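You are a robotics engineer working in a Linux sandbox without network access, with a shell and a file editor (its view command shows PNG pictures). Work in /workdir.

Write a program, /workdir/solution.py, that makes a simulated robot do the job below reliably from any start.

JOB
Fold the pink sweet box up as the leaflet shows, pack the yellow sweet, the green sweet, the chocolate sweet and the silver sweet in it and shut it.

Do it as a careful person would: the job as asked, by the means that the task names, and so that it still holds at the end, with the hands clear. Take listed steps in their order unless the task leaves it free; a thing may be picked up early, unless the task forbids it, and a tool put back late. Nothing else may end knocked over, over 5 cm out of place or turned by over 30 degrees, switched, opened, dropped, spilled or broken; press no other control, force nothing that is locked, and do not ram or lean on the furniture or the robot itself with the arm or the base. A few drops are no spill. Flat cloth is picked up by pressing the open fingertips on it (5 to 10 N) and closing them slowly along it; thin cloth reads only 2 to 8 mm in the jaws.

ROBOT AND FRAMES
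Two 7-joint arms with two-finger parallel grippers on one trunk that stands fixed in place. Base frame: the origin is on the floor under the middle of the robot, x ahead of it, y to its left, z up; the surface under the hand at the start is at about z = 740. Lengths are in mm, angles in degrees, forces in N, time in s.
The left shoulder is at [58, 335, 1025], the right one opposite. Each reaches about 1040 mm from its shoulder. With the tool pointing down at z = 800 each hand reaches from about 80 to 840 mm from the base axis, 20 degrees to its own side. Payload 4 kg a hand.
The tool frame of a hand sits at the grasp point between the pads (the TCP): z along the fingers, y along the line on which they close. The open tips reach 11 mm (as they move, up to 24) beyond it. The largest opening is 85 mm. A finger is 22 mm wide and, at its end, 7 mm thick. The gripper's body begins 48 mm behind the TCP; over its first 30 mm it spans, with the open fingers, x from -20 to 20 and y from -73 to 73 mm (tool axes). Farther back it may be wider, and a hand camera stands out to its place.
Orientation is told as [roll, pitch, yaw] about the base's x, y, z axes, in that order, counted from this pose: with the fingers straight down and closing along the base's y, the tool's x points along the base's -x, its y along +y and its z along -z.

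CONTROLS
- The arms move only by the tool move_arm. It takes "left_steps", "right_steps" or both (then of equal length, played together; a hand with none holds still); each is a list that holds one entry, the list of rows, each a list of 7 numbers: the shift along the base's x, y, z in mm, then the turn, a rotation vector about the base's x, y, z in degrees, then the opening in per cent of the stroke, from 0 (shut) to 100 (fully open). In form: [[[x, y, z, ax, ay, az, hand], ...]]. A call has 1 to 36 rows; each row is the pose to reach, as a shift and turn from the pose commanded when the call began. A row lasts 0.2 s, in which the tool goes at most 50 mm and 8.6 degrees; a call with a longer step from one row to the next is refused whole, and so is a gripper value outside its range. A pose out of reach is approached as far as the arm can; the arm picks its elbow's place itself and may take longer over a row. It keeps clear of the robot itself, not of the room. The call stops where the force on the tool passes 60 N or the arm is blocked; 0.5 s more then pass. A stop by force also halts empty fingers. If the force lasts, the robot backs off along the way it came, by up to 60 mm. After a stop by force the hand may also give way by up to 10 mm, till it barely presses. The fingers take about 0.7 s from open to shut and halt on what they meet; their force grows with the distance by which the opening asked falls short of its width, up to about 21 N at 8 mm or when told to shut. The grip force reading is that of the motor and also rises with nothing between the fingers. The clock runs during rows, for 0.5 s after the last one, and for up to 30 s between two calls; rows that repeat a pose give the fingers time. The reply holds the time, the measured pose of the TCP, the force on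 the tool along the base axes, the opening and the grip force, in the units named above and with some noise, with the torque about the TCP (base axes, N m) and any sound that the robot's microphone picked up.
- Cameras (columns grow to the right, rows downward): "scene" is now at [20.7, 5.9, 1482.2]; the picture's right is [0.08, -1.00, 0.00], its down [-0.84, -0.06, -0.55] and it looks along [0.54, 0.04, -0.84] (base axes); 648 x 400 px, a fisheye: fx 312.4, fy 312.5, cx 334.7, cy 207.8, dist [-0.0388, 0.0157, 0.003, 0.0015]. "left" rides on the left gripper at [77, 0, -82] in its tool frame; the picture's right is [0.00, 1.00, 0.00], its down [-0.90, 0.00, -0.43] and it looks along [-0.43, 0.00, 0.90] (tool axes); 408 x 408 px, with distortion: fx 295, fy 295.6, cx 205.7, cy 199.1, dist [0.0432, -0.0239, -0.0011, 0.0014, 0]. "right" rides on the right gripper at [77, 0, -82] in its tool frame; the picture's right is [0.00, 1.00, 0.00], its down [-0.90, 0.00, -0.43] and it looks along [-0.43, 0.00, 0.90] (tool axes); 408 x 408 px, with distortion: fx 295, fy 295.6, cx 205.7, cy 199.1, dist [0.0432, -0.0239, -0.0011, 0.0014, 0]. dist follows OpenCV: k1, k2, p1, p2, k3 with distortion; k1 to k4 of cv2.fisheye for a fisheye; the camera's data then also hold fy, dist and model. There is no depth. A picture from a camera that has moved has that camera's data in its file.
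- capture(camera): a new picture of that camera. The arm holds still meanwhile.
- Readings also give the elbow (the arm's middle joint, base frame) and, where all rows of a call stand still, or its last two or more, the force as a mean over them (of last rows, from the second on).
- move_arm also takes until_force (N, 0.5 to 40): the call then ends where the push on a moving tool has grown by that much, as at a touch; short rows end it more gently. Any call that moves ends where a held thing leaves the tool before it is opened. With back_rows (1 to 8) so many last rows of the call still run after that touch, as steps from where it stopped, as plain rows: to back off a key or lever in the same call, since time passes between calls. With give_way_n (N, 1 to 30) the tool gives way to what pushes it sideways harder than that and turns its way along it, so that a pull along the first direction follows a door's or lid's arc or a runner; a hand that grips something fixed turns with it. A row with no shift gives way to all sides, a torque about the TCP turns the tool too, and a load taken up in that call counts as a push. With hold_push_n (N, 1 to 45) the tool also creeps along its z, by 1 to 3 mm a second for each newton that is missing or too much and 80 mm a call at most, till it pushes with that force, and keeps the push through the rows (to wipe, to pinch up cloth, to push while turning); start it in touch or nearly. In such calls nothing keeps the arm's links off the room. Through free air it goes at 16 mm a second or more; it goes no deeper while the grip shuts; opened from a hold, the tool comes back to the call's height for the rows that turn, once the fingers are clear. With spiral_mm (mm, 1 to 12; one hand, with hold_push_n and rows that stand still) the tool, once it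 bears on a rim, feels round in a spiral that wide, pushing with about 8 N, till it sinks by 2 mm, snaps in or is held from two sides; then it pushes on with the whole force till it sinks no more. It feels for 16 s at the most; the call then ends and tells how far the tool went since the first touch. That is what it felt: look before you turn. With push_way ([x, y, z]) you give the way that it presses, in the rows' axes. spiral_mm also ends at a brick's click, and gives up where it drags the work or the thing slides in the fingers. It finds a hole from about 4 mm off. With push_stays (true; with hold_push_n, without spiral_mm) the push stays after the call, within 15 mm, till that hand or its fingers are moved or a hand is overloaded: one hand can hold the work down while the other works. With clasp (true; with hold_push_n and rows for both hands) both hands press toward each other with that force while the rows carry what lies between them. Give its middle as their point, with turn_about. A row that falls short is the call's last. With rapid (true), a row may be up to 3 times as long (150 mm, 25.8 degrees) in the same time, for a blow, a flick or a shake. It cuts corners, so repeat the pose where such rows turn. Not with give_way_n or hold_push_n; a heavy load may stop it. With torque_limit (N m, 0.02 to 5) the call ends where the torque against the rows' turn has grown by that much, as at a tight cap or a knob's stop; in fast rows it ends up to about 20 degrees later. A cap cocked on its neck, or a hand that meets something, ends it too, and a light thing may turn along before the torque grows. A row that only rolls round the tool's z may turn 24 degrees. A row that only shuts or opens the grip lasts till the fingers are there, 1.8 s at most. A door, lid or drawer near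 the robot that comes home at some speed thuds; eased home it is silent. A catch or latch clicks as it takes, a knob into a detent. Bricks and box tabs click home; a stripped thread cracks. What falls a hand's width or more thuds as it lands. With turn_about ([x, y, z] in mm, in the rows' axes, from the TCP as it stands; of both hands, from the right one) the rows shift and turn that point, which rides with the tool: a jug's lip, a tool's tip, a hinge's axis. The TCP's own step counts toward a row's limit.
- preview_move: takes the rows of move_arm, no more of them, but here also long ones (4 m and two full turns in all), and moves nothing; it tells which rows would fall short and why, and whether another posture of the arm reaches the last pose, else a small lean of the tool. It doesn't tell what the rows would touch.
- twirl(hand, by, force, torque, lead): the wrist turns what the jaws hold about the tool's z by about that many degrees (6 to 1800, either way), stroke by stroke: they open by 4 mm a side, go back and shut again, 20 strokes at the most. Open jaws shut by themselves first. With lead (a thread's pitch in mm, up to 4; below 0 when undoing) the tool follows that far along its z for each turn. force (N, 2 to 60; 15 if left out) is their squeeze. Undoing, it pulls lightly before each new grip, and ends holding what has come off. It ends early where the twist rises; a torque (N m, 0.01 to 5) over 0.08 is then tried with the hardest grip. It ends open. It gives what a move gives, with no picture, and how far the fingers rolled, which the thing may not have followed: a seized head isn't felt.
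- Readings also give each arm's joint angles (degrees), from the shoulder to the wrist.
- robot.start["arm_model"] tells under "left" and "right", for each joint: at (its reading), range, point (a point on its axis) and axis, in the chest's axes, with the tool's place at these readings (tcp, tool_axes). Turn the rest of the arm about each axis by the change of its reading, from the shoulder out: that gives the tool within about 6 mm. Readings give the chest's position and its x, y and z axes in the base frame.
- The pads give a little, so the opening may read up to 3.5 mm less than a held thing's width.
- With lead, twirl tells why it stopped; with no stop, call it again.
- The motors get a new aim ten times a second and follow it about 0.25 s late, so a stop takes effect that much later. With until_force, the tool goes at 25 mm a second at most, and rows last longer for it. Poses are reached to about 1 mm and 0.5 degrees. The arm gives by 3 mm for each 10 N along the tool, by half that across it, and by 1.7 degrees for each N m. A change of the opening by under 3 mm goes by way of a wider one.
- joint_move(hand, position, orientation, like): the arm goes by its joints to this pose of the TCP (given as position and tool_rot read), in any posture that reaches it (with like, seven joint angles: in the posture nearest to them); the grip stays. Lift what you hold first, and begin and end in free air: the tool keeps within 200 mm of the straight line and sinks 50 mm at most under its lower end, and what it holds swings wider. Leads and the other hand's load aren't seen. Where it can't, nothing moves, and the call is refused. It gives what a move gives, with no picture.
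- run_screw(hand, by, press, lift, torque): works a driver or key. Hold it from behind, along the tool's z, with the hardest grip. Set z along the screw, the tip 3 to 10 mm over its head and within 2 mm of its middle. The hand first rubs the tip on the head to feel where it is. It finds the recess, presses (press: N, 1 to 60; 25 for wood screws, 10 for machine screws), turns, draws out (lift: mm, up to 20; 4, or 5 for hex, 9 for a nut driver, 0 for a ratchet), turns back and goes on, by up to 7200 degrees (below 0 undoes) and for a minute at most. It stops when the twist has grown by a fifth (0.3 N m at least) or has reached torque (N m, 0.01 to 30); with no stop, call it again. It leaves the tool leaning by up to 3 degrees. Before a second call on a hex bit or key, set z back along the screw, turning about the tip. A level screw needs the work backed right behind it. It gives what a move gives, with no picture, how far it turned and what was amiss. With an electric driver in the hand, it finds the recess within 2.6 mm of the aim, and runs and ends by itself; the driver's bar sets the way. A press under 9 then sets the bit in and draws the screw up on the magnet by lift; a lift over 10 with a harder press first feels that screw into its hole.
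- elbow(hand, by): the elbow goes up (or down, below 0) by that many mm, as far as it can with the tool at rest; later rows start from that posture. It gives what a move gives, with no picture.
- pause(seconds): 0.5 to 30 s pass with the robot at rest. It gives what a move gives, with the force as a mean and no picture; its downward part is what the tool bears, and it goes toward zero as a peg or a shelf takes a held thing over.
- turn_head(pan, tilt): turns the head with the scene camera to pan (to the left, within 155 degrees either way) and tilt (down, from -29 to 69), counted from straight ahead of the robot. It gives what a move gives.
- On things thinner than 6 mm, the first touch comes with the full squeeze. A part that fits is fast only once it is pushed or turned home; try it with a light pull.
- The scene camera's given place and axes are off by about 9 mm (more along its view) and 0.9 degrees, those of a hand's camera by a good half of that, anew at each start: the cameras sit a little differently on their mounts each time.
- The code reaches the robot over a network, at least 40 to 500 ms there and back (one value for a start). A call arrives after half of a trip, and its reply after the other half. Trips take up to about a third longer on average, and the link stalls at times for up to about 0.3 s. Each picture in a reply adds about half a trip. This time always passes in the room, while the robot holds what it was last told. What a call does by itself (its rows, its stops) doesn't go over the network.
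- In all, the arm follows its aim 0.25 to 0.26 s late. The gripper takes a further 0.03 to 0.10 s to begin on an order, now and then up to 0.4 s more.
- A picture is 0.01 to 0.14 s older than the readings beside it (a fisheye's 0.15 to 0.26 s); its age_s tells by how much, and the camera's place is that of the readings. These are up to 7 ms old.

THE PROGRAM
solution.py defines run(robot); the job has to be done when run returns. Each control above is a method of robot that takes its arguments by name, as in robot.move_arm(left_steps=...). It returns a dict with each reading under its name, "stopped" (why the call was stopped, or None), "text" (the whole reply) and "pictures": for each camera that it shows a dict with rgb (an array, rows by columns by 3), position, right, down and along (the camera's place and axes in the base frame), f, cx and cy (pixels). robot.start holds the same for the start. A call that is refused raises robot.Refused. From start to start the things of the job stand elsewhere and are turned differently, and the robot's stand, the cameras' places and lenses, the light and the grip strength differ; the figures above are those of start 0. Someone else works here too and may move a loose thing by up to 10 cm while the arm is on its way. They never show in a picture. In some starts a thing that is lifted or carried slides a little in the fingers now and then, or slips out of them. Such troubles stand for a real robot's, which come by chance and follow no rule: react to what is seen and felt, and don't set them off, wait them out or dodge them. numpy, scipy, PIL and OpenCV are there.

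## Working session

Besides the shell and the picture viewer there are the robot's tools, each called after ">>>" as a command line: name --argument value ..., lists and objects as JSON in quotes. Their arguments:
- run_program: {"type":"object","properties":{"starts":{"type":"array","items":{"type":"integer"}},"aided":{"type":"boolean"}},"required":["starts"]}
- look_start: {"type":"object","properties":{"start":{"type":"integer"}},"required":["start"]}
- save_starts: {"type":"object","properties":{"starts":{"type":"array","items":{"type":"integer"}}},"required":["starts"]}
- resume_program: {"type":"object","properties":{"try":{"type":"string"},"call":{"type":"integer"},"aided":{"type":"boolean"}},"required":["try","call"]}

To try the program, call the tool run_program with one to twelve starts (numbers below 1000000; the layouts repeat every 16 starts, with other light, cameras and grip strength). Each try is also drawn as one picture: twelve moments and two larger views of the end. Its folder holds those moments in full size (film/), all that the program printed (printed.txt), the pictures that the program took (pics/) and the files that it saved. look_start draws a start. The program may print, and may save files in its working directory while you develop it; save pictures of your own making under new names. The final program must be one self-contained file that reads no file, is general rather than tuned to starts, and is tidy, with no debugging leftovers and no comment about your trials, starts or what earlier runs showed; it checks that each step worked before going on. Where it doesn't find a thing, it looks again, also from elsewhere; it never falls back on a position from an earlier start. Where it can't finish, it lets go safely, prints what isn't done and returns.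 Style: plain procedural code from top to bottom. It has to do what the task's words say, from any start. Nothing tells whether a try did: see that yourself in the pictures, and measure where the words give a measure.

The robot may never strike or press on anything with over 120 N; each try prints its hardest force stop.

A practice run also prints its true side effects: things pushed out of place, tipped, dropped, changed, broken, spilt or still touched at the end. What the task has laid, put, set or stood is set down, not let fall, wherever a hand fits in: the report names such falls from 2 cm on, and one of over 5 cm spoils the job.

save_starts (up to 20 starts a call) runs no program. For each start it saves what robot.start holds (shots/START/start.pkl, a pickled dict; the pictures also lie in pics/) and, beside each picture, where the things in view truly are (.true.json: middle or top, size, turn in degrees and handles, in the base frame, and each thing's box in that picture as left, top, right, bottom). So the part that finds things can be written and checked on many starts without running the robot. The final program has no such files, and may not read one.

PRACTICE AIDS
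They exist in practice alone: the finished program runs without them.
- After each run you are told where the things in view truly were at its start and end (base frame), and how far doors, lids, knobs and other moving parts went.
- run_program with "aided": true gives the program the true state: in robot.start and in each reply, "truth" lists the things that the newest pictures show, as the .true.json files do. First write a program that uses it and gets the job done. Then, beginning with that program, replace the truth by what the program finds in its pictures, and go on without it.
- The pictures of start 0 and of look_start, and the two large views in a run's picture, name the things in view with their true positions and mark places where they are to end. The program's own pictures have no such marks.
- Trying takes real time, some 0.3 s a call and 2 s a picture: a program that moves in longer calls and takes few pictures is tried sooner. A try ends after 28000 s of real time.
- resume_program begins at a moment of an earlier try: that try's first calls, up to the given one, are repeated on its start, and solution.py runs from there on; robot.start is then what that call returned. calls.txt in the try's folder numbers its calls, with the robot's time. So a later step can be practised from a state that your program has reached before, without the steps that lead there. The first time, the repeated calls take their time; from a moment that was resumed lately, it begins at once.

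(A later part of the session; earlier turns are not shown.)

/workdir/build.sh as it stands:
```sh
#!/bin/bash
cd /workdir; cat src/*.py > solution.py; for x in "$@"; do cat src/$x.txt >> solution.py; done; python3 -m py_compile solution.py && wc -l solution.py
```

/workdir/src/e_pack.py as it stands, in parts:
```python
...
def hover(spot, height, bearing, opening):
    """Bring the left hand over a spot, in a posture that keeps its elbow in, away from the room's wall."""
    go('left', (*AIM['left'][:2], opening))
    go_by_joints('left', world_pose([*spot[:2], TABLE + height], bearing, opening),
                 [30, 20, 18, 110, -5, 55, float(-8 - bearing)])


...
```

```bash
cd /workdir; cat src/e_pack.py src/f_shut.py src/z_run.py
```

```text
# ---------------------------------------------------------------- packing

def hover(spot, height, bearing, opening):
    """Bring the left hand over a spot, in a posture that keeps its elbow in, away from the room's wall."""
    go('left', (*AIM['left'][:2], opening))
    go_by_joints('left', world_pose([*spot[:2], TABLE + height], bearing, opening),
                 [30, 20, 18, 110, -5, 55, float(-8 - bearing)])


def look_down(spot, height=150, bearing=90):
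    hover(spot, height, bearing, 100)
    return look('left')


def find_sweet(name, hint):
    """A close picture of a sweet and its place, turn and shape: near the hint, else after a wider look."""
    for lookout in (((480, 220), 330, 90), ((480, -120), 330, 90), ((480, 220), 330, -80), None):
        if hint is not None:
            view = look_down(hint)
            score, *found = match_sweet(view, name, hint, 130)
            if score > 0.5:
                return view, *found
        if lookout:
            score, hint, *_ = match_sweet(look_down(*lookout), name, (500, 100), 400)
            hint = hint if score > 0.4 else None
    raise Failed('the %s sweet was not found' % name)


def pick_sweet(name, spot, bearing, width, spare):
    """Grip a sweet low down and lift it; False if it isn't in the fingers afterwards."""
    def over(height):
        return world_pose([*spot, TABLE + height], bearing, (width + spare) / 0.85)

    hover(spot, 130, bearing, (width + spare) / 0.85)
    go('left', over(70))
    if go('left', over(30), 5, hold=1, until_force=5):
        return False
    if max(abs(to_box([*spot, TABLE])[:2])) > 130:
        score, seen, *_ = match_sweet(look('left'), name, spot, 60)
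        if score < 0.35 or np.linalg.norm(seen - spot) > 8:
            return False
        spot = (spot + seen) / 2
    if go('left', [over(27), over(9)], 5, until_force=5):
        if tip('left')[2] > 15:
            return False
        go('left', shifted('left', dz=4), 5)
    go('left', (*AIM['left'][:2], (width - 7) / 0.85), hold=3)
    NOW['carrying'] = True
    return carry(shifted('left', dz=64))


def carry(path):
    """Move the left hand with its sweet; False if the sweet is not or no longer in the fingers."""
    try:
        go('left', path, 30)
    except Failed:
        if 'left the tool' not in READ['text']:
            raise
        NOW['carrying'] = False
    if READ['left_gripper_width'] < AIM['left'][2] * 0.85 + 1.5:
        NOW['carrying'] = False
    return NOW['carrying']


def set_down():
    """Lower the sweet till it rests on something, let go and rise; False if it slipped out before."""
    go('left', shifted('left', dz=-tip('left')[2]), 5, until_force=3)
    held = 'left the tool' not in READ['text']
    NOW['carrying'] = False
    go('left', (*AIM['left'][:2], min(100, READ['left_gripper_width'] / 0.85 + 15)), hold=2)
    go('left', shifted('left', dz=100), 25)
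    return held


def in_box(view, name):
    score, spot, *_ = match_sweet(view, name, NOW['place'], 130)
    u, v, _ = to_box([*spot, TABLE])
    return score > 0.4 and abs(u) < 72 and abs(v + 2) < 54


def pack_sweet(name):
    """Bring a sweet to its slot; one that slips out on the way is picked up again wherever it lies."""
    hint, failed = None, []
    for attempt in range(8):
        view, spot, yaw, shape = find_sweet(name, hint)
        grip = best_grip(view, name, spot, yaw, shape, failed)
        if not pick_sweet(name, spot, *grip):
            failed.append(grip[0])
        elif carry(pose(*SLOTS[name], 72, 90, 0, AIM['left'][2])):
            locate('left')
            if carry([pose(*SLOTS[name], z, 90, 0, AIM['left'][2]) for z in (72, 22)]) and set_down():
                if in_box(look_down(NOW['place']), name):
                    PACKED.append(name)
                    return
        hint = to_world(tip('left')) if attempt % 3 < 2 else None
        go('left', shifted('left', dz=max(5, 120 - tip('left')[2])), 25)


def pack_sweets():
    for name in SWEETS:
        pack_sweet(name)
    view = look_down(NOW['place'])
    missing = [name for name in SWEETS if not in_box(view, name)]
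    if missing:
        raise Failed('the %s sweet could not be packed' % ' and the '.join(missing))


# ---------------------------------------------------------------- shutting the lid

def lid_point(back, lid, along):
    return [-76.5, 1] + 51.1 * way_back(back) + along * way_back(back + lid)


def on_lid(back, lid, gap=0):
    """Shut right fingers with their nearer edge on the outside of the lid."""
    along, lean, u = (np.interp(back + lid, [30, end], span)
                      for end, span in ((90, [120, 105]), (153, [-50, -25]), (90, [0, -40])))
    normal, across = way_back(back + lid - 90), cs(-lean)
    edge = HALF_FINGER * np.clip(6 * normal @ across, -1, 1) * across
    return pose(u, *(lid_point(back, lid, along) + normal * (1 + gap) + edge), -90, lean)


def on_flap(lid, flap, gap=0):
    """Open left fingers with the outer pad's end on the flap, the back wall being upright."""
    point = lid_point(90, lid, 143.8) + 18 * way_back(90 + lid + flap) + (1 + gap) * way_back(lid + flap)
    return fork(*point, 40, 20)


def measure_lid():
    """Find the box and the angles at which its back wall and its lid stand."""
    move(left=pose(0, 130, 200, 90, 0, 100), right=pose(0, -320, 230, -90, -20, 100))
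    views = [look(camera) for camera in ('scene', *HANDS)]

    def folds(pair):
        return {**FOLDS, 'back': pair[0], 'lid': pair[1], 'flap': 56 if sum(pair) < 160 else 268 - sum(pair)}

    pairs = [(back, lid) for back in range(18, 67, 6) for lid in range(-4, 65, 8)]
    pairs += [(88, lid) for lid in range(74, 95, 4)]
    for _ in range(2):
        NOW['place'] = fit_box(views, NOW['place'], (30, 12, 6))[0]
        FOLDS.update(folds(min(pairs, key=lambda pair: mismatch(views, NOW['place'], folds(pair)))))
    return FOLDS['back'], FOLDS['lid'], mismatch(views, NOW['place'], FOLDS)


def push_lid_over(back, lid):
    """The right hand brings the back wall upright and the lid over; the left takes it by the flap."""
    hold_box('left', (0, 73, 49), 42, 15, (0, -360, 200, -90, -30))
    position, rot, _ = on_lid(back, lid, 18)
    go('right', [(position - 90 * rot[:, 2], rot, 0), (position, rot, 0), on_lid(back, lid)], 25)
    go('right', [on_lid(b, lid) for b in np.arange(back, 90, 5)]
       + [on_lid(90, a) for a in (*np.arange(lid, 63, 4), 63)], hold=1)
    lift_off('left', 130)
    go('left', [fork(165, 150, 40, 20), on_flap(62, 52, 35), on_flap(62, 53, 8)], 25)
    go('left', on_flap(62, 54), 4, hold=1)


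def tuck_flap():
    """With the right hand behind the back wall, bend the flap and guide it in behind the front wall."""
    go('right', [on_lid(90, 63, 25), pose(0, -115, 130, -90, -10), pose(0, -115, 30, -90, -10),
                 pose(0, -100, 30, -90)], 25)
    go('right', pose(0, -90, 30, -90), 5, hold=1)
    flaps = np.arange(58, 99, 4)
    move(left=[pushing('left', on_flap(np.interp(a, [54, 102], [62, 69]), a), [0, *way_back(66 + a) * (50 - a) / 9])
               for a in flaps],
         right=[pushing('right', AIM['right'], [0, (a - 54) / 10, 0]) for a in flaps], hold=1)
    for _ in range(4):
        pad = tip('left')[1:] + READ['left_gripper_width'] / 2 * cs(-20)
        back = tip('right')[1] + HALF_FINGER
        if abs(pad[0] - back - 140) < 0.7:
            break
        go('left', shifted('left', dv=0.9 * (140 + back - pad[0])), hold=2)
    go('left', shifted('left', dv=0.8, dz=72 - pad[1]), 3, hold=1)
    go('left', shifted('left', dv=1.5, dz=-10), 3, hold=1)
    NOW['place'] = np.r_[to_world([0, back + 77.5, 0])[:2], NOW['place'][2]]


def press_lid():
    """The outer finger passes in front of the box while the inner one presses the lid home."""
    go('left', [fork(78, 59, 40, 20), fork(83, 54, 40, 20)], 3, hold=1)
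    go('left', fork(84, 36, 40, 20), 3, hold=2)
    go('right', [shifted('right', dv=-20), shifted('right', dv=-60, dz=130)], 20)
    go('left', shifted('left', dv=3, dz=20), 2)
    go('left', shifted('left', dv=60, dz=100))


def shut_lid():
    for _ in range(4):
        back, lid, wrong = measure_lid()
        if back > 80 and lid > 84 and wrong < 0.15:
            return
        push_lid_over(back, lid)
        tuck_flap()
        press_lid()
    raise Failed('the lid did not stay shut')


# ---------------------------------------------------------------- the job

def let_go():
    """Set down what is carried, free what is pinched and draw both hands back."""
    for hand in HANDS:
        try:
            resync(hand)
            if hand == 'left' and NOW.get('carrying'):
                set_down()
            if READ[hand + '_gripper_width'] > AIM[hand][2] * 0.85 + 1:
                go(hand, (*AIM[hand][:2], min(100, READ[hand + '_gripper_width'] / 0.85 + 15)), hold=2)
            position, rot, opening = AIM[hand]
            if position[2] < TABLE + 200:
                go(hand, (position - 120 * rot[:, 2], rot, opening), 15)
        except (Failed, NOW['robot'].Refused) as trouble:
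            print('The %s hand could not be drawn back: %s.' % (hand, trouble))


def run(robot):
    for state in (NOW, READ, AIM, MOUNT, WOOD, FOLDS, UNSURE, PACKED):
        state.clear()
    NOW['robot'] = robot
    READ.update(robot.start)
    for hand in HANDS:
        AIM[hand] = (*measured(hand), 100)
    stages = [('finding the box', [get_ready, survey, slide_blank]),
              ('folding it up', [fold_sides, fold_front, fold_back_ears, crease_lid, raise_back_wall]),
              ('packing the sweets', [pack_sweets]),
              ('shutting the lid', [shut_lid])]
    while stages:
        try:
            for step in stages[0][1]:
                step()
        except (Failed, robot.Refused) as trouble:
            let_go()
            print('Stopped, as %s. Not done: %s.' % (trouble, ', '.join(name for name, _ in stages)))
            return
        del stages[0]
    print('The box is folded, packed and shut.')
```

```bash
cd /workdir; cat src/debug.txt; cat tmp/l.sh; nproc
```

```text
# ======== development logging
import time as _time
np.set_printoptions(suppress=True,precision=1,linewidth=200)
_T={}; _L=open('log.txt','w'); _SEEN=[]
def log(*a):
    print('%4.0f'%READ.get('time_s',0),*a,file=_L,flush=True)
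def _take(r):
    if 'truth' in r:
        t=r['truth']; t=t['things'] if isinstance(t,dict) else t
        _SEEN[:]=[x['name'] for x in t]
        for x in t: _T[x['name']]=x
def _angles():
    return ' '.join(f"{''.join(w[0] for w in n[15:].split())}={t['now']:.0f}" for n,t in sorted(_T.items()) if 'now' in t and n in _SEEN and abs(t['now'])>1.5)
def _err():
    b=_T.get('pink sweet box')
    return b and 'place' in NOW and NOW['place']-[*b['centre'][:2],wrap(b['yaw']+180)]
class _Robot:
    def __init__(s,r): s.r=r; s.start=r.start; s.Refused=r.Refused; s.n=0; s.j7={'left':0,'right':0}; _take(r.start)
    def __getattr__(s,name):
        def call(**k):
            r=getattr(s.r,name)(**k); s.n+=1; _take(r)
            if name!='capture':
                extra=[l for l in r['text'].split('\n') if l and not l.startswith(('time_s','left_','right_','chest','head','left joints','right joints')) and 'as much as was asked' not in l and 'so far' not in l]
                if extra and not ('until_force' in k and len(extra)==1 and 'left the' not in extra[0] and 'blocked' not in extra[0]): log('   ! call',s.n,name,extra)
                for h in HANDS: s.j7[h]=max(s.j7[h],abs(r[h+'_joint angles'][6]))
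                s.j7['el']=max(s.j7.get('el',0),r['left_elbow'][1])
            return r
        return call
def _wrap(name,after):
    f=globals()[name]
    def g(*a,**k):
        r=f(*a,**k); after(r,*a,**k); return r
    globals()[name]=g
def _hand(h): return f"{h[0]} tip {tip(h)} F {force(h)}"
def _stage(n):
    def f(r,*a,**k):
        R=NOW['robot']; log('==',n,'call',R.n,'j7',R.j7,_angles()); R.j7={'left':0,'right':0}
    _wrap(n,f)
_wrap('survey',lambda r:log('survey',NOW['place'],'err',_err(),'home',NOW['home'],{c:list(np.round(m,1).tolist()) for c,m in MOUNT.items()}))
_wrap('locate',lambda r,*c:log(' locate',NOW['robot'].n,c,'moved %.1f'%r[1],'err',_err(),'mis',[round(float(mismatch([v],NOW['place'],FOLDS)),2) for v in r[0]]))
_wrap('meet_edge',lambda r,h,hinge,way,L,*a:log('  edge',hinge,'off %.1f'%((tip(h)[:2]-hinge)@way-HALF_FINGER-L),_hand(h)))
_wrap('press_down',lambda r,h,*a:log('  press',r,_hand(h)))
def _sw(n): t=_T.get(n+' sweet'); return t and (np.array(t['centre']),t['yaw'],t.get('tilt'))
_wrap('match_sweet',lambda r,v,n,m,rad:n==_CUR[-1] and log('  match',NOW['robot'].n,v['camera'],n,rad,'%.2f'%r[0],'yaw',r[2],'EDGE'*(r[3] is ON_EDGE),'err',_sw(n) and r[1]-_sw(n)[0][:2]))
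_CUR=['']
_ps=pack_sweet
def pack_sweet(n): _CUR.append(n); return _ps(n)
_wrap('pick_sweet',lambda r,n,*a:log('  picked',n,r,a[1:],'w',READ['left_gripper_width'],'f',READ['left_gripper_force'],_hand('left'),_sw(n)))
_wrap('pack_sweet',lambda r,n:log('  packed',n,to_box(_sw(n)[0]),_sw(n)[1:]))
_M=[]
_wrap('measure_fold',lambda r,v,n,a:_M.append([round(float(mismatch(v,NOW['place'],{**FOLDS,n:x})),3) for x in a][:8]))
_wrap('inspect',lambda r,h,n,a:log('  inspect',n,'%.0f'%r,_M[-1],'err',_err(),_angles()))
_wrap('measure_lid',lambda r:log('  lid',r,_angles(),_err()))
for _n in ('slide_blank','fold_sides','fold_front','fold_back_ears','crease_lid','raise_back_wall','pack_sweets','shut_lid'): _stage(_n)
_lg=let_go
def let_go():
    import traceback; log('FAILED',traceback.format_exc()[-700:]); _lg()
_run=run
def run(robot):
    try: _run(_Robot(robot))
    except Failed as e: log('FAILED',e); print('FAILED',e)
    finally:
        if 'robot' in NOW: look('scene'); log('END',_angles(),_err())
_V=[]
def _after_move(r,*a,**k):
    if _V: log('     .',NOW['robot'].n,' | '.join(_hand(h)+' w%.1f'%READ[h+'_gripper_width'] for h in HANDS if h in k),_angles(),'STOP' if r else '')
_wrap('move',_after_move)
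def _verbose(name):
    f=globals()[name]
    def g(*a,**k):
        _V.append(1)
        try: return f(*a,**k)
        finally: _V.pop()
    globals()[name]=g
def _stop_after(name):
    def f(*a,**k): raise Failed('stop after '+name)
    _wrap(name,f)
def _restore(robot,mount,folds):
    NOW['robot']=robot; READ.update(robot.start)
    b=_T['pink sweet box']; NOW['place']=np.array([*b['centre'][:2],wrap(b['yaw']+180)])
    for h in HANDS: AIM[h]=(*measured(h),READ[h+'_gripper_width']/.85)
    MOUNT.update({c:np.array(m) for c,m in mount.items()}); FOLDS.update(folds); UNSURE.update(('back','lid','flap','near wing','far wing','near back ear','far back ear'))
_TUB={'front':90,'top':87,'inner':93,'back':24,'flap':51,**{e+' '+n:a for e in ENDS for n,a in (('side',90),('front ear',90),('back ear',81),('wing',93))}}
#!/bin/bash
# l.sh RUN_START pattern [n]: log from the first line that matches, without the wall angles
awk -v p="$2" '$0~p{f=1} f' /workdir/runs/$1/log.txt | head -${3:-200} | sed -E 's/ (iw=(8[7-9]|9[0-3])|wt=(8[6-9]|90)|[lr]be=8[0-9])//g; s/array//; s/np.float64//g; s/ (l|r)(fe|s)=(8[7-9]|90)//g; s/ fw=(89|90)//; s/ +/ /g; s/\[ /[/g' | cut -c1-${4:-230}
2
```

```bash
cd /workdir
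./build.sh debug
```

```text
1199 solution.py
```

>>> run_program --starts '[0,4,5,6]' --aided true

```text
start 0: the program ran to its end; ended at 638 s after 357 calls; force stops 0; side effects: none; picture: runs/069_start0/film.png
truly, at the start (base frame, mm): pink sweet box middle [600.0, -114.0, 741.0], turned 172.0 degrees; yellow sweet middle [496.0, 189.0, 753.0], turned 150.0 degrees; pink sweet box inside top [600.0, -116.0, 743.0], turned 172.0 degrees; green sweet middle [431.0, 226.0, 753.0], turned 150.0 degrees; chocolate sweet middle [459.0, 125.0, 753.0], turned 150.0 degrees; silver sweet middle [395.0, 162.0, 752.0], turned 150.0 degrees; sweets tray middle [445.0, 175.0, 746.0], turned 150.0 degrees; pink sweet box right side middle [484.0, -97.0, 741.0], turned to 0.0 degrees (shut 90.0, open 0.0); pink sweet box right back ear middle [470.0, -197.0, 741.0], turned to 0.0 degrees (shut 90.0, open 0.0); pink sweet box right front ear middle [500.0, 5.0, 741.0], turned to -0.0 degrees (shut 90.0, open 0.0); pink sweet box back wall middle [585.0, -215.0, 741.0], turned to -0.0 degrees (shut 90.0, open 0.0); pink sweet box right lid wing middle [465.0, -299.0, 741.0], turned to 0.0 degrees (shut 90.0, open 0.0); pink sweet box front wall middle [615.0, -13.0, 741.0], turned to -0.0 degrees (shut 90.0, open 0.0); pink sweet box wall top middle [620.0, 16.0, 741.0], turned to -0.0 degrees (shut 90.0, open 0.0); pink sweet box lid middle [571.0, -311.0, 741.0], turned to 0.0 degrees (shut 90.0, open 0.0); pink sweet box inner wall middle [624.0, 44.0, 741.0], turned to -0.0 degrees (shut 90.0, open 0.0)
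truly, at the end (base frame, mm): pink sweet box wall top middle [492.0, -69.0, 793.0], turned to 89.7 degrees (shut 90.0, open 0.0); pink sweet box front wall middle [492.0, -66.0, 767.0], turned to 89.5 degrees (shut 90.0, open 0.0); pink sweet box lid flap middle [492.0, -77.0, 769.0], turned to 85.5 degrees (shut 90.0, open 0.0); pink sweet box inner wall middle [492.0, -72.0, 767.0], turned to 90.3 degrees (shut 90.0, open 0.0); pink sweet box lid middle [491.0, -149.0, 791.0], turned to 93.3 degrees (shut 90.0, open 0.0); pink sweet box right lid wing middle [403.0, -145.0, 772.0], turned to 89.1 degrees (shut 90.0, open 0.0); pink sweet box left lid wing middle [576.0, -148.0, 772.0], turned to 93.2 degrees (shut 90.0, open 0.0); pink sweet box right side middle [399.0, -141.0, 767.0], turned to 89.4 degrees (shut 90.0, open 0.0); pink sweet box left side middle [582.0, -144.0, 767.0], turned to 89.4 degrees (shut 90.0, open 0.0); pink sweet box back wall middle [489.0, -220.0, 767.0], turned to 87.6 degrees (shut 90.0, open 0.0); sweets tray middle [445.0, 175.0, 746.0], turned 151.0 degrees
truly, parts that move: pink sweet box right side turns from 90 (shut) to 0 (open) degrees: 0 at the start, 0 to 161.3 on the way, 89.4 at the end; pink sweet box right back ear turns from 90 (shut) to 0 (open) degrees: 0 at the start, -78.8 to 155.9 on the way, 89.4 at the end; pink sweet box right front ear turns from 90 (shut) to 0 (open) degrees: -0 at the start, -78.8 to 148.3 on the way, 89.6 at the end; pink sweet box back wall turns from 90 (shut) to 0 (open) degrees: -0 at the start, -0.2 to 90.5 on the way, 87.6 at the end; pink sweet box right lid wing turns from 90 (shut) to 0 (open) degrees: 0 at the start, 0 to 172 on the way, 89.1 at the end; pink sweet box front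 wall turns from 90 (shut) to 0 (open) degrees: -0 at the start, -0 to 90.5 on the way, 89.5 at the end; pink sweet box wall top turns from 90 (shut) to 0 (open) degrees: -0 at the start, -0 to 133.1 on the way, 89.7 at the end; pink sweet box lid turns from 90 (shut) to 0 (open) degrees: 0 at the start, -2 to 93.3 on the way, 93.3 at the end
The box is folded, packed and shut.

start 4: the program ran to its end; ended at 609 s after 342 calls; force stops 0; side effects: none; picture: runs/069_start4/film.png
truly, at the start (base frame, mm): pink sweet box middle [434.0, -175.0, 741.0], turned -171.0 degrees; yellow sweet middle [447.0, 248.0, 753.0], turned 160.0 degrees; pink sweet box inside top [434.0, -177.0, 743.0], turned -171.0 degrees; green sweet middle [378.0, 273.0, 753.0], turned 160.0 degrees; chocolate sweet middle [422.0, 178.0, 753.0], turned 160.0 degrees; silver sweet middle [352.0, 204.0, 752.0], turned 160.0 degrees; sweets tray middle [400.0, 226.0, 746.0], turned 160.0 degrees; pink sweet box left side middle [550.0, -156.0, 741.0], turned to 0.0 degrees (shut 90.0, open 0.0); sweet box leaflet middle [738.0, -190.0, 873.0], turned -86.0 degrees; pink sweet box left front ear middle [533.0, -55.0, 741.0], turned to -0.0 degrees (shut 90.0, open 0.0); pink sweet box left back ear middle [566.0, -256.0, 741.0], turned to 0.0 degrees (shut 90.0, open 0.0); pink sweet box front wall middle [417.0, -74.0, 741.0], turned to -0.0 degrees (shut 90.0, open 0.0); pink sweet box wall top middle [413.0, -46.0, 741.0], turned to -0.0 degrees (shut 90.0, open 0.0); pink sweet box back wall middle [451.0, -276.0, 741.0], turned to -0.0 degrees (shut 90.0, open 0.0); pink sweet box inner wall middle [408.0, -18.0, 741.0], turned to -0.0 degrees (shut 90.0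, open 0.0); pink sweet box right side middle [319.0, -194.0, 741.0], turned to 0.0 degrees (shut 90.0, open 0.0)
truly, at the end (base frame, mm): pink sweet box middle [422.0, -161.0, 741.0], turned 179.0 degrees; pink sweet box wall top middle [423.0, -88.0, 793.0], turned to 89.5 degrees (shut 90.0, open 0.0); pink sweet box front wall middle [423.0, -84.0, 767.0], turned to 89.5 degrees (shut 90.0, open 0.0); pink sweet box inner wall middle [423.0, -91.0, 767.0], turned to 91.0 degrees (shut 90.0, open 0.0); pink sweet box lid flap middle [423.0, -95.0, 768.0], turned to 84.5 degrees (shut 90.0, open 0.0); pink sweet box lid middle [422.0, -168.0, 791.0], turned to 93.8 degrees (shut 90.0, open 0.0); pink sweet box left lid wing middle [508.0, -167.0, 771.0], turned to 93.1 degrees (shut 90.0, open 0.0); pink sweet box right side middle [330.0, -160.0, 767.0], turned to 89.5 degrees (shut 90.0, open 0.0); pink sweet box left side middle [514.0, -162.0, 767.0], turned to 89.5 degrees (shut 90.0, open 0.0); pink sweet box back wall middle [421.0, -239.0, 767.0], turned to 87.6 degrees (shut 90.0, open 0.0); sweets tray middle [395.0, 227.0, 746.0], turned 160.0 degrees; sweet box leaflet middle [738.0, -190.0, 873.0], turned -86.0 degrees
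truly, parts that move: pink sweet box left side turns from 90 (shut) to 0 (open) degrees: 0 at the start, 0 to 161.5 on the way, 89.5 at the end; pink sweet box left front ear turns from 90 (shut) to 0 (open) degrees: -0 at the start, -78.9 to 90.5 on the way, 90.5 at the end; pink sweet box left back ear turns from 90 (shut) to 0 (open) degrees: 0 at the start, -78.9 to 151.4 on the way, 89.4 at the end; pink sweet box front wall turns from 90 (shut) to 0 (open) degrees: -0 at the start, -0 to 90.5 on the way, 89.5 at the end; pink sweet box wall top turns from 90 (shut) to 0 (open) degrees: -0 at the start, -0 to 136.1 on the way, 89.5 at the end; pink sweet box back wall turns from 90 (shut) to 0 (open) degrees: -0 at the start, -0.2 to 90.5 on the way, 87.6 at the end; pink sweet box inner wall turns from 90 (shut) to 0 (open) degrees: -0 at the start, -0 to 110.2 on the way, 91 at the end; pink sweet box right side turns from 90 (shut) to 0 (open) degrees: 0 at the start, 0 to 161.5 on the way, 89.5 at the end
The box is folded, packed and shut.

start 5: the program ran to its end; ended at 635 s after 337 calls; force stops 0; side effects: none; picture: runs/069_start5/film.png
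truly, at the start (base frame, mm): pink sweet box middle [442.0, -205.0, 741.0], turned 158.0 degrees; yellow sweet middle [398.0, 160.0, 753.0], turned 84.0 degrees; pink sweet box inside top [442.0, -207.0, 743.0], turned 158.0 degrees; green sweet middle [406.0, 233.0, 753.0], turned 84.0 degrees; chocolate sweet middle [324.0, 168.0, 753.0], turned 84.0 degrees; silver sweet middle [332.0, 241.0, 752.0], turned 84.0 degrees; pink sweet box front wall middle [481.0, -111.0, 741.0], turned to -0.0 degrees (shut 90.0, open 0.0); pink sweet box wall top middle [492.0, -84.0, 741.0], turned to -0.0 degrees (shut 90.0, open 0.0); pink sweet box inner wall middle [503.0, -58.0, 741.0], turned to -0.0 degrees (shut 90.0, open 0.0); pink sweet box right front ear middle [373.0, -66.0, 741.0], turned to -0.0 degrees (shut 90.0, open 0.0); pink sweet box right side middle [334.0, -161.0, 741.0], turned to 0.0 degrees (shut 90.0, open 0.0); pink sweet box left front ear middle [590.0, -155.0, 741.0], turned to -0.0 degrees (shut 90.0, open 0.0); sweets tray middle [365.0, 200.0, 746.0], turned 84.0 degrees; pink sweet box left side middle [551.0, -250.0, 741.0], turned to 0.0 degrees (shut 90.0, open 0.0); pink sweet box back wall middle [403.0, -300.0, 741.0], turned to -0.0 degrees (shut 90.0, open 0.0); pink sweet box right back ear middle [295.0, -255.0, 741.0], turned to 0.0 degrees (shut 90.0, open 0.0)
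truly, at the end (base frame, mm): pink sweet box middle [421.0, -164.0, 741.0], turned 180.0 degrees; pink sweet box wall top middle [422.0, -91.0, 792.0], turned to 91.5 degrees (shut 90.0, open 0.0); pink sweet box front wall middle [422.0, -87.0, 767.0], turned to 89.5 degrees (shut 90.0, open 0.0); pink sweet box inner wall middle [422.0, -94.0, 767.0], turned to 89.0 degrees (shut 90.0, open 0.0); pink sweet box lid flap middle [422.0, -99.0, 765.0], turned to 83.4 degrees (shut 90.0, open 0.0); pink sweet box lid middle [421.0, -171.0, 789.0], turned to 94.9 degrees (shut 90.0, open 0.0); pink sweet box left lid wing middle [507.0, -170.0, 770.0], turned to 93.3 degrees (shut 90.0, open 0.0); pink sweet box left side middle [513.0, -165.0, 767.0], turned to 89.7 degrees (shut 90.0, open 0.0); pink sweet box right side middle [330.0, -164.0, 767.0], turned to 89.7 degrees (shut 90.0, open 0.0); pink sweet box back wall middle [421.0, -242.0, 767.0], turned to 87.7 degrees (shut 90.0, open 0.0); sweets tray middle [374.0, 199.0, 746.0], turned 84.0 degrees; sweet box leaflet middle [755.0, -208.0, 873.0], turned -74.0 degrees
truly, parts that move: pink sweet box front wall turns from 90 (shut) to 0 (open) degrees: -0 at the start, -0 to 90.5 on the way, 89.5 at the end; pink sweet box wall top turns from 90 (shut) to 0 (open) degrees: -0 at the start, -0 to 131.8 on the way, 91.5 at the end; pink sweet box inner wall turns from 90 (shut) to 0 (open) degrees: -0 at the start, -0 to 108.1 on the way, 89 at the end; pink sweet box right front ear turns from 90 (shut) to 0 (open) degrees: -0 at the start, -78.9 to 146.9 on the way, 89.6 at the end; pink sweet box right side turns from 90 (shut) to 0 (open) degrees: 0 at the start, 0 to 161.4 on the way, 89.7 at the end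; pink sweet box left front ear turns from 90 (shut) to 0 (open) degrees: -0 at the start, -78.9 to 96.5 on the way, 89.6 at the end; pink sweet box left side turns from 90 (shut) to 0 (open) degrees: 0 at the start, 0 to 161.6 on the way, 89.7 at the end; pink sweet box back wall turns from 90 (shut) to 0 (open) degrees: -0 at the start, -0.2 to 90.5 on the way, 87.7 at the end
The box is folded, packed and shut.

start 6: the program ran to its end; ended at 609 s after 347 calls; force stops 0; side effects: none; picture: runs/069_start6/film.png
truly, at the start (base frame, mm): pink sweet box middle [507.0, -193.0, 741.0], turned -179.0 degrees; yellow sweet middle [381.0, 327.0, 753.0], turned -46.0 degrees; pink sweet box inside top [507.0, -194.0, 743.0], turned -179.0 degrees; green sweet middle [433.0, 274.0, 753.0], turned -46.0 degrees; chocolate sweet middle [434.0, 379.0, 753.0], turned -46.0 degrees; silver sweet middle [486.0, 326.0, 752.0], turned -46.0 degrees; pink sweet box wall top middle [505.0, -61.0, 741.0], turned to -0.0 degrees (shut 90.0, open 0.0); pink sweet box inner wall middle [505.0, -33.0, 741.0], turned to -0.0 degrees (shut 90.0, open 0.0); pink sweet box front wall middle [506.0, -90.0, 741.0], turned to -0.0 degrees (shut 90.0, open 0.0); pink sweet box right front ear middle [389.0, -91.0, 741.0], turned to -0.0 degrees (shut 90.0, open 0.0); pink sweet box right side middle [390.0, -194.0, 741.0], turned to 0.0 degrees (shut 90.0, open 0.0); pink sweet box left front ear middle [623.0, -89.0, 741.0], turned to -0.0 degrees (shut 90.0, open 0.0); pink sweet box left side middle [624.0, -191.0, 741.0], turned to 0.0 degrees (shut 90.0, open 0.0); sweets tray middle [433.0, 326.0, 746.0], turned -46.0 degrees; pink sweet box back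 wall middle [508.0, -295.0, 741.0], turned to -0.0 degrees (shut 90.0, open 0.0); pink sweet box right back ear middle [391.0, -296.0, 741.0], turned to 0.0 degrees (shut 90.0, open 0.0)
truly, at the end (base frame, mm): pink sweet box middle [450.0, -139.0, 741.0], turned -180.0 degrees; pink sweet box wall top middle [450.0, -65.0, 793.0], turned to 88.7 degrees (shut 90.0, open 0.0); pink sweet box front wall middle [450.0, -62.0, 767.0], turned to 89.5 degrees (shut 90.0, open 0.0); pink sweet box inner wall middle [450.0, -69.0, 768.0], turned to 90.8 degrees (shut 90.0, open 0.0); pink sweet box lid flap middle [450.0, -73.0, 765.0], turned to 84.7 degrees (shut 90.0, open 0.0); pink sweet box lid middle [450.0, -146.0, 789.0], turned to 94.7 degrees (shut 90.0, open 0.0); pink sweet box left lid wing middle [536.0, -143.0, 770.0], turned to 92.5 degrees (shut 90.0, open 0.0); pink sweet box left side middle [542.0, -138.0, 767.0], turned to 89.7 degrees (shut 90.0, open 0.0); pink sweet box right side middle [358.0, -139.0, 767.0], turned to 89.7 degrees (shut 90.0, open 0.0); pink sweet box back wall middle [450.0, -216.0, 767.0], turned to 87.7 degrees (shut 90.0, open 0.0); sweet box leaflet middle [796.0, -155.0, 873.0], turned -102.0 degrees; sweets tray middle [436.0, 326.0, 746.0], turned -46.0 degrees; yellow baby t-shirt middle [412.0, -828.0, 771.0]; folded yellow baby t-shirt middle [620.0, -805.0, 770.0], turned -89.0 degrees; folded yellow baby t-shirt middle [628.0, -802.0, 750.0], turned -91.0 degrees
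truly, parts that move: pink sweet box wall top turns from 90 (shut) to 0 (open) degrees: -0 at the start, -0 to 134.1 on the way, 88.7 at the end; pink sweet box inner wall turns from 90 (shut) to 0 (open) degrees: -0 at the start, -0 to 108.3 on the way, 90.8 at the end; pink sweet box front wall turns from 90 (shut) to 0 (open) degrees: -0 at the start, -0 to 90.5 on the way, 89.5 at the end; pink sweet box right front ear turns from 90 (shut) to 0 (open) degrees: -0 at the start, -78.8 to 150.1 on the way, 89.6 at the end; pink sweet box right side turns from 90 (shut) to 0 (open) degrees: 0 at the start, 0 to 161.3 on the way, 89.7 at the end; pink sweet box left front ear turns from 90 (shut) to 0 (open) degrees: -0 at the start, -78.9 to 98.4 on the way, 89.6 at the end; pink sweet box left side turns from 90 (shut) to 0 (open) degrees: 0 at the start, 0 to 161.6 on the way, 89.7 at the end; pink sweet box back wall turns from 90 (shut) to 0 (open) degrees: -0 at the start, -0.2 to 90.5 on the way, 87.7 at the end
The box is folded, packed and shut.
```

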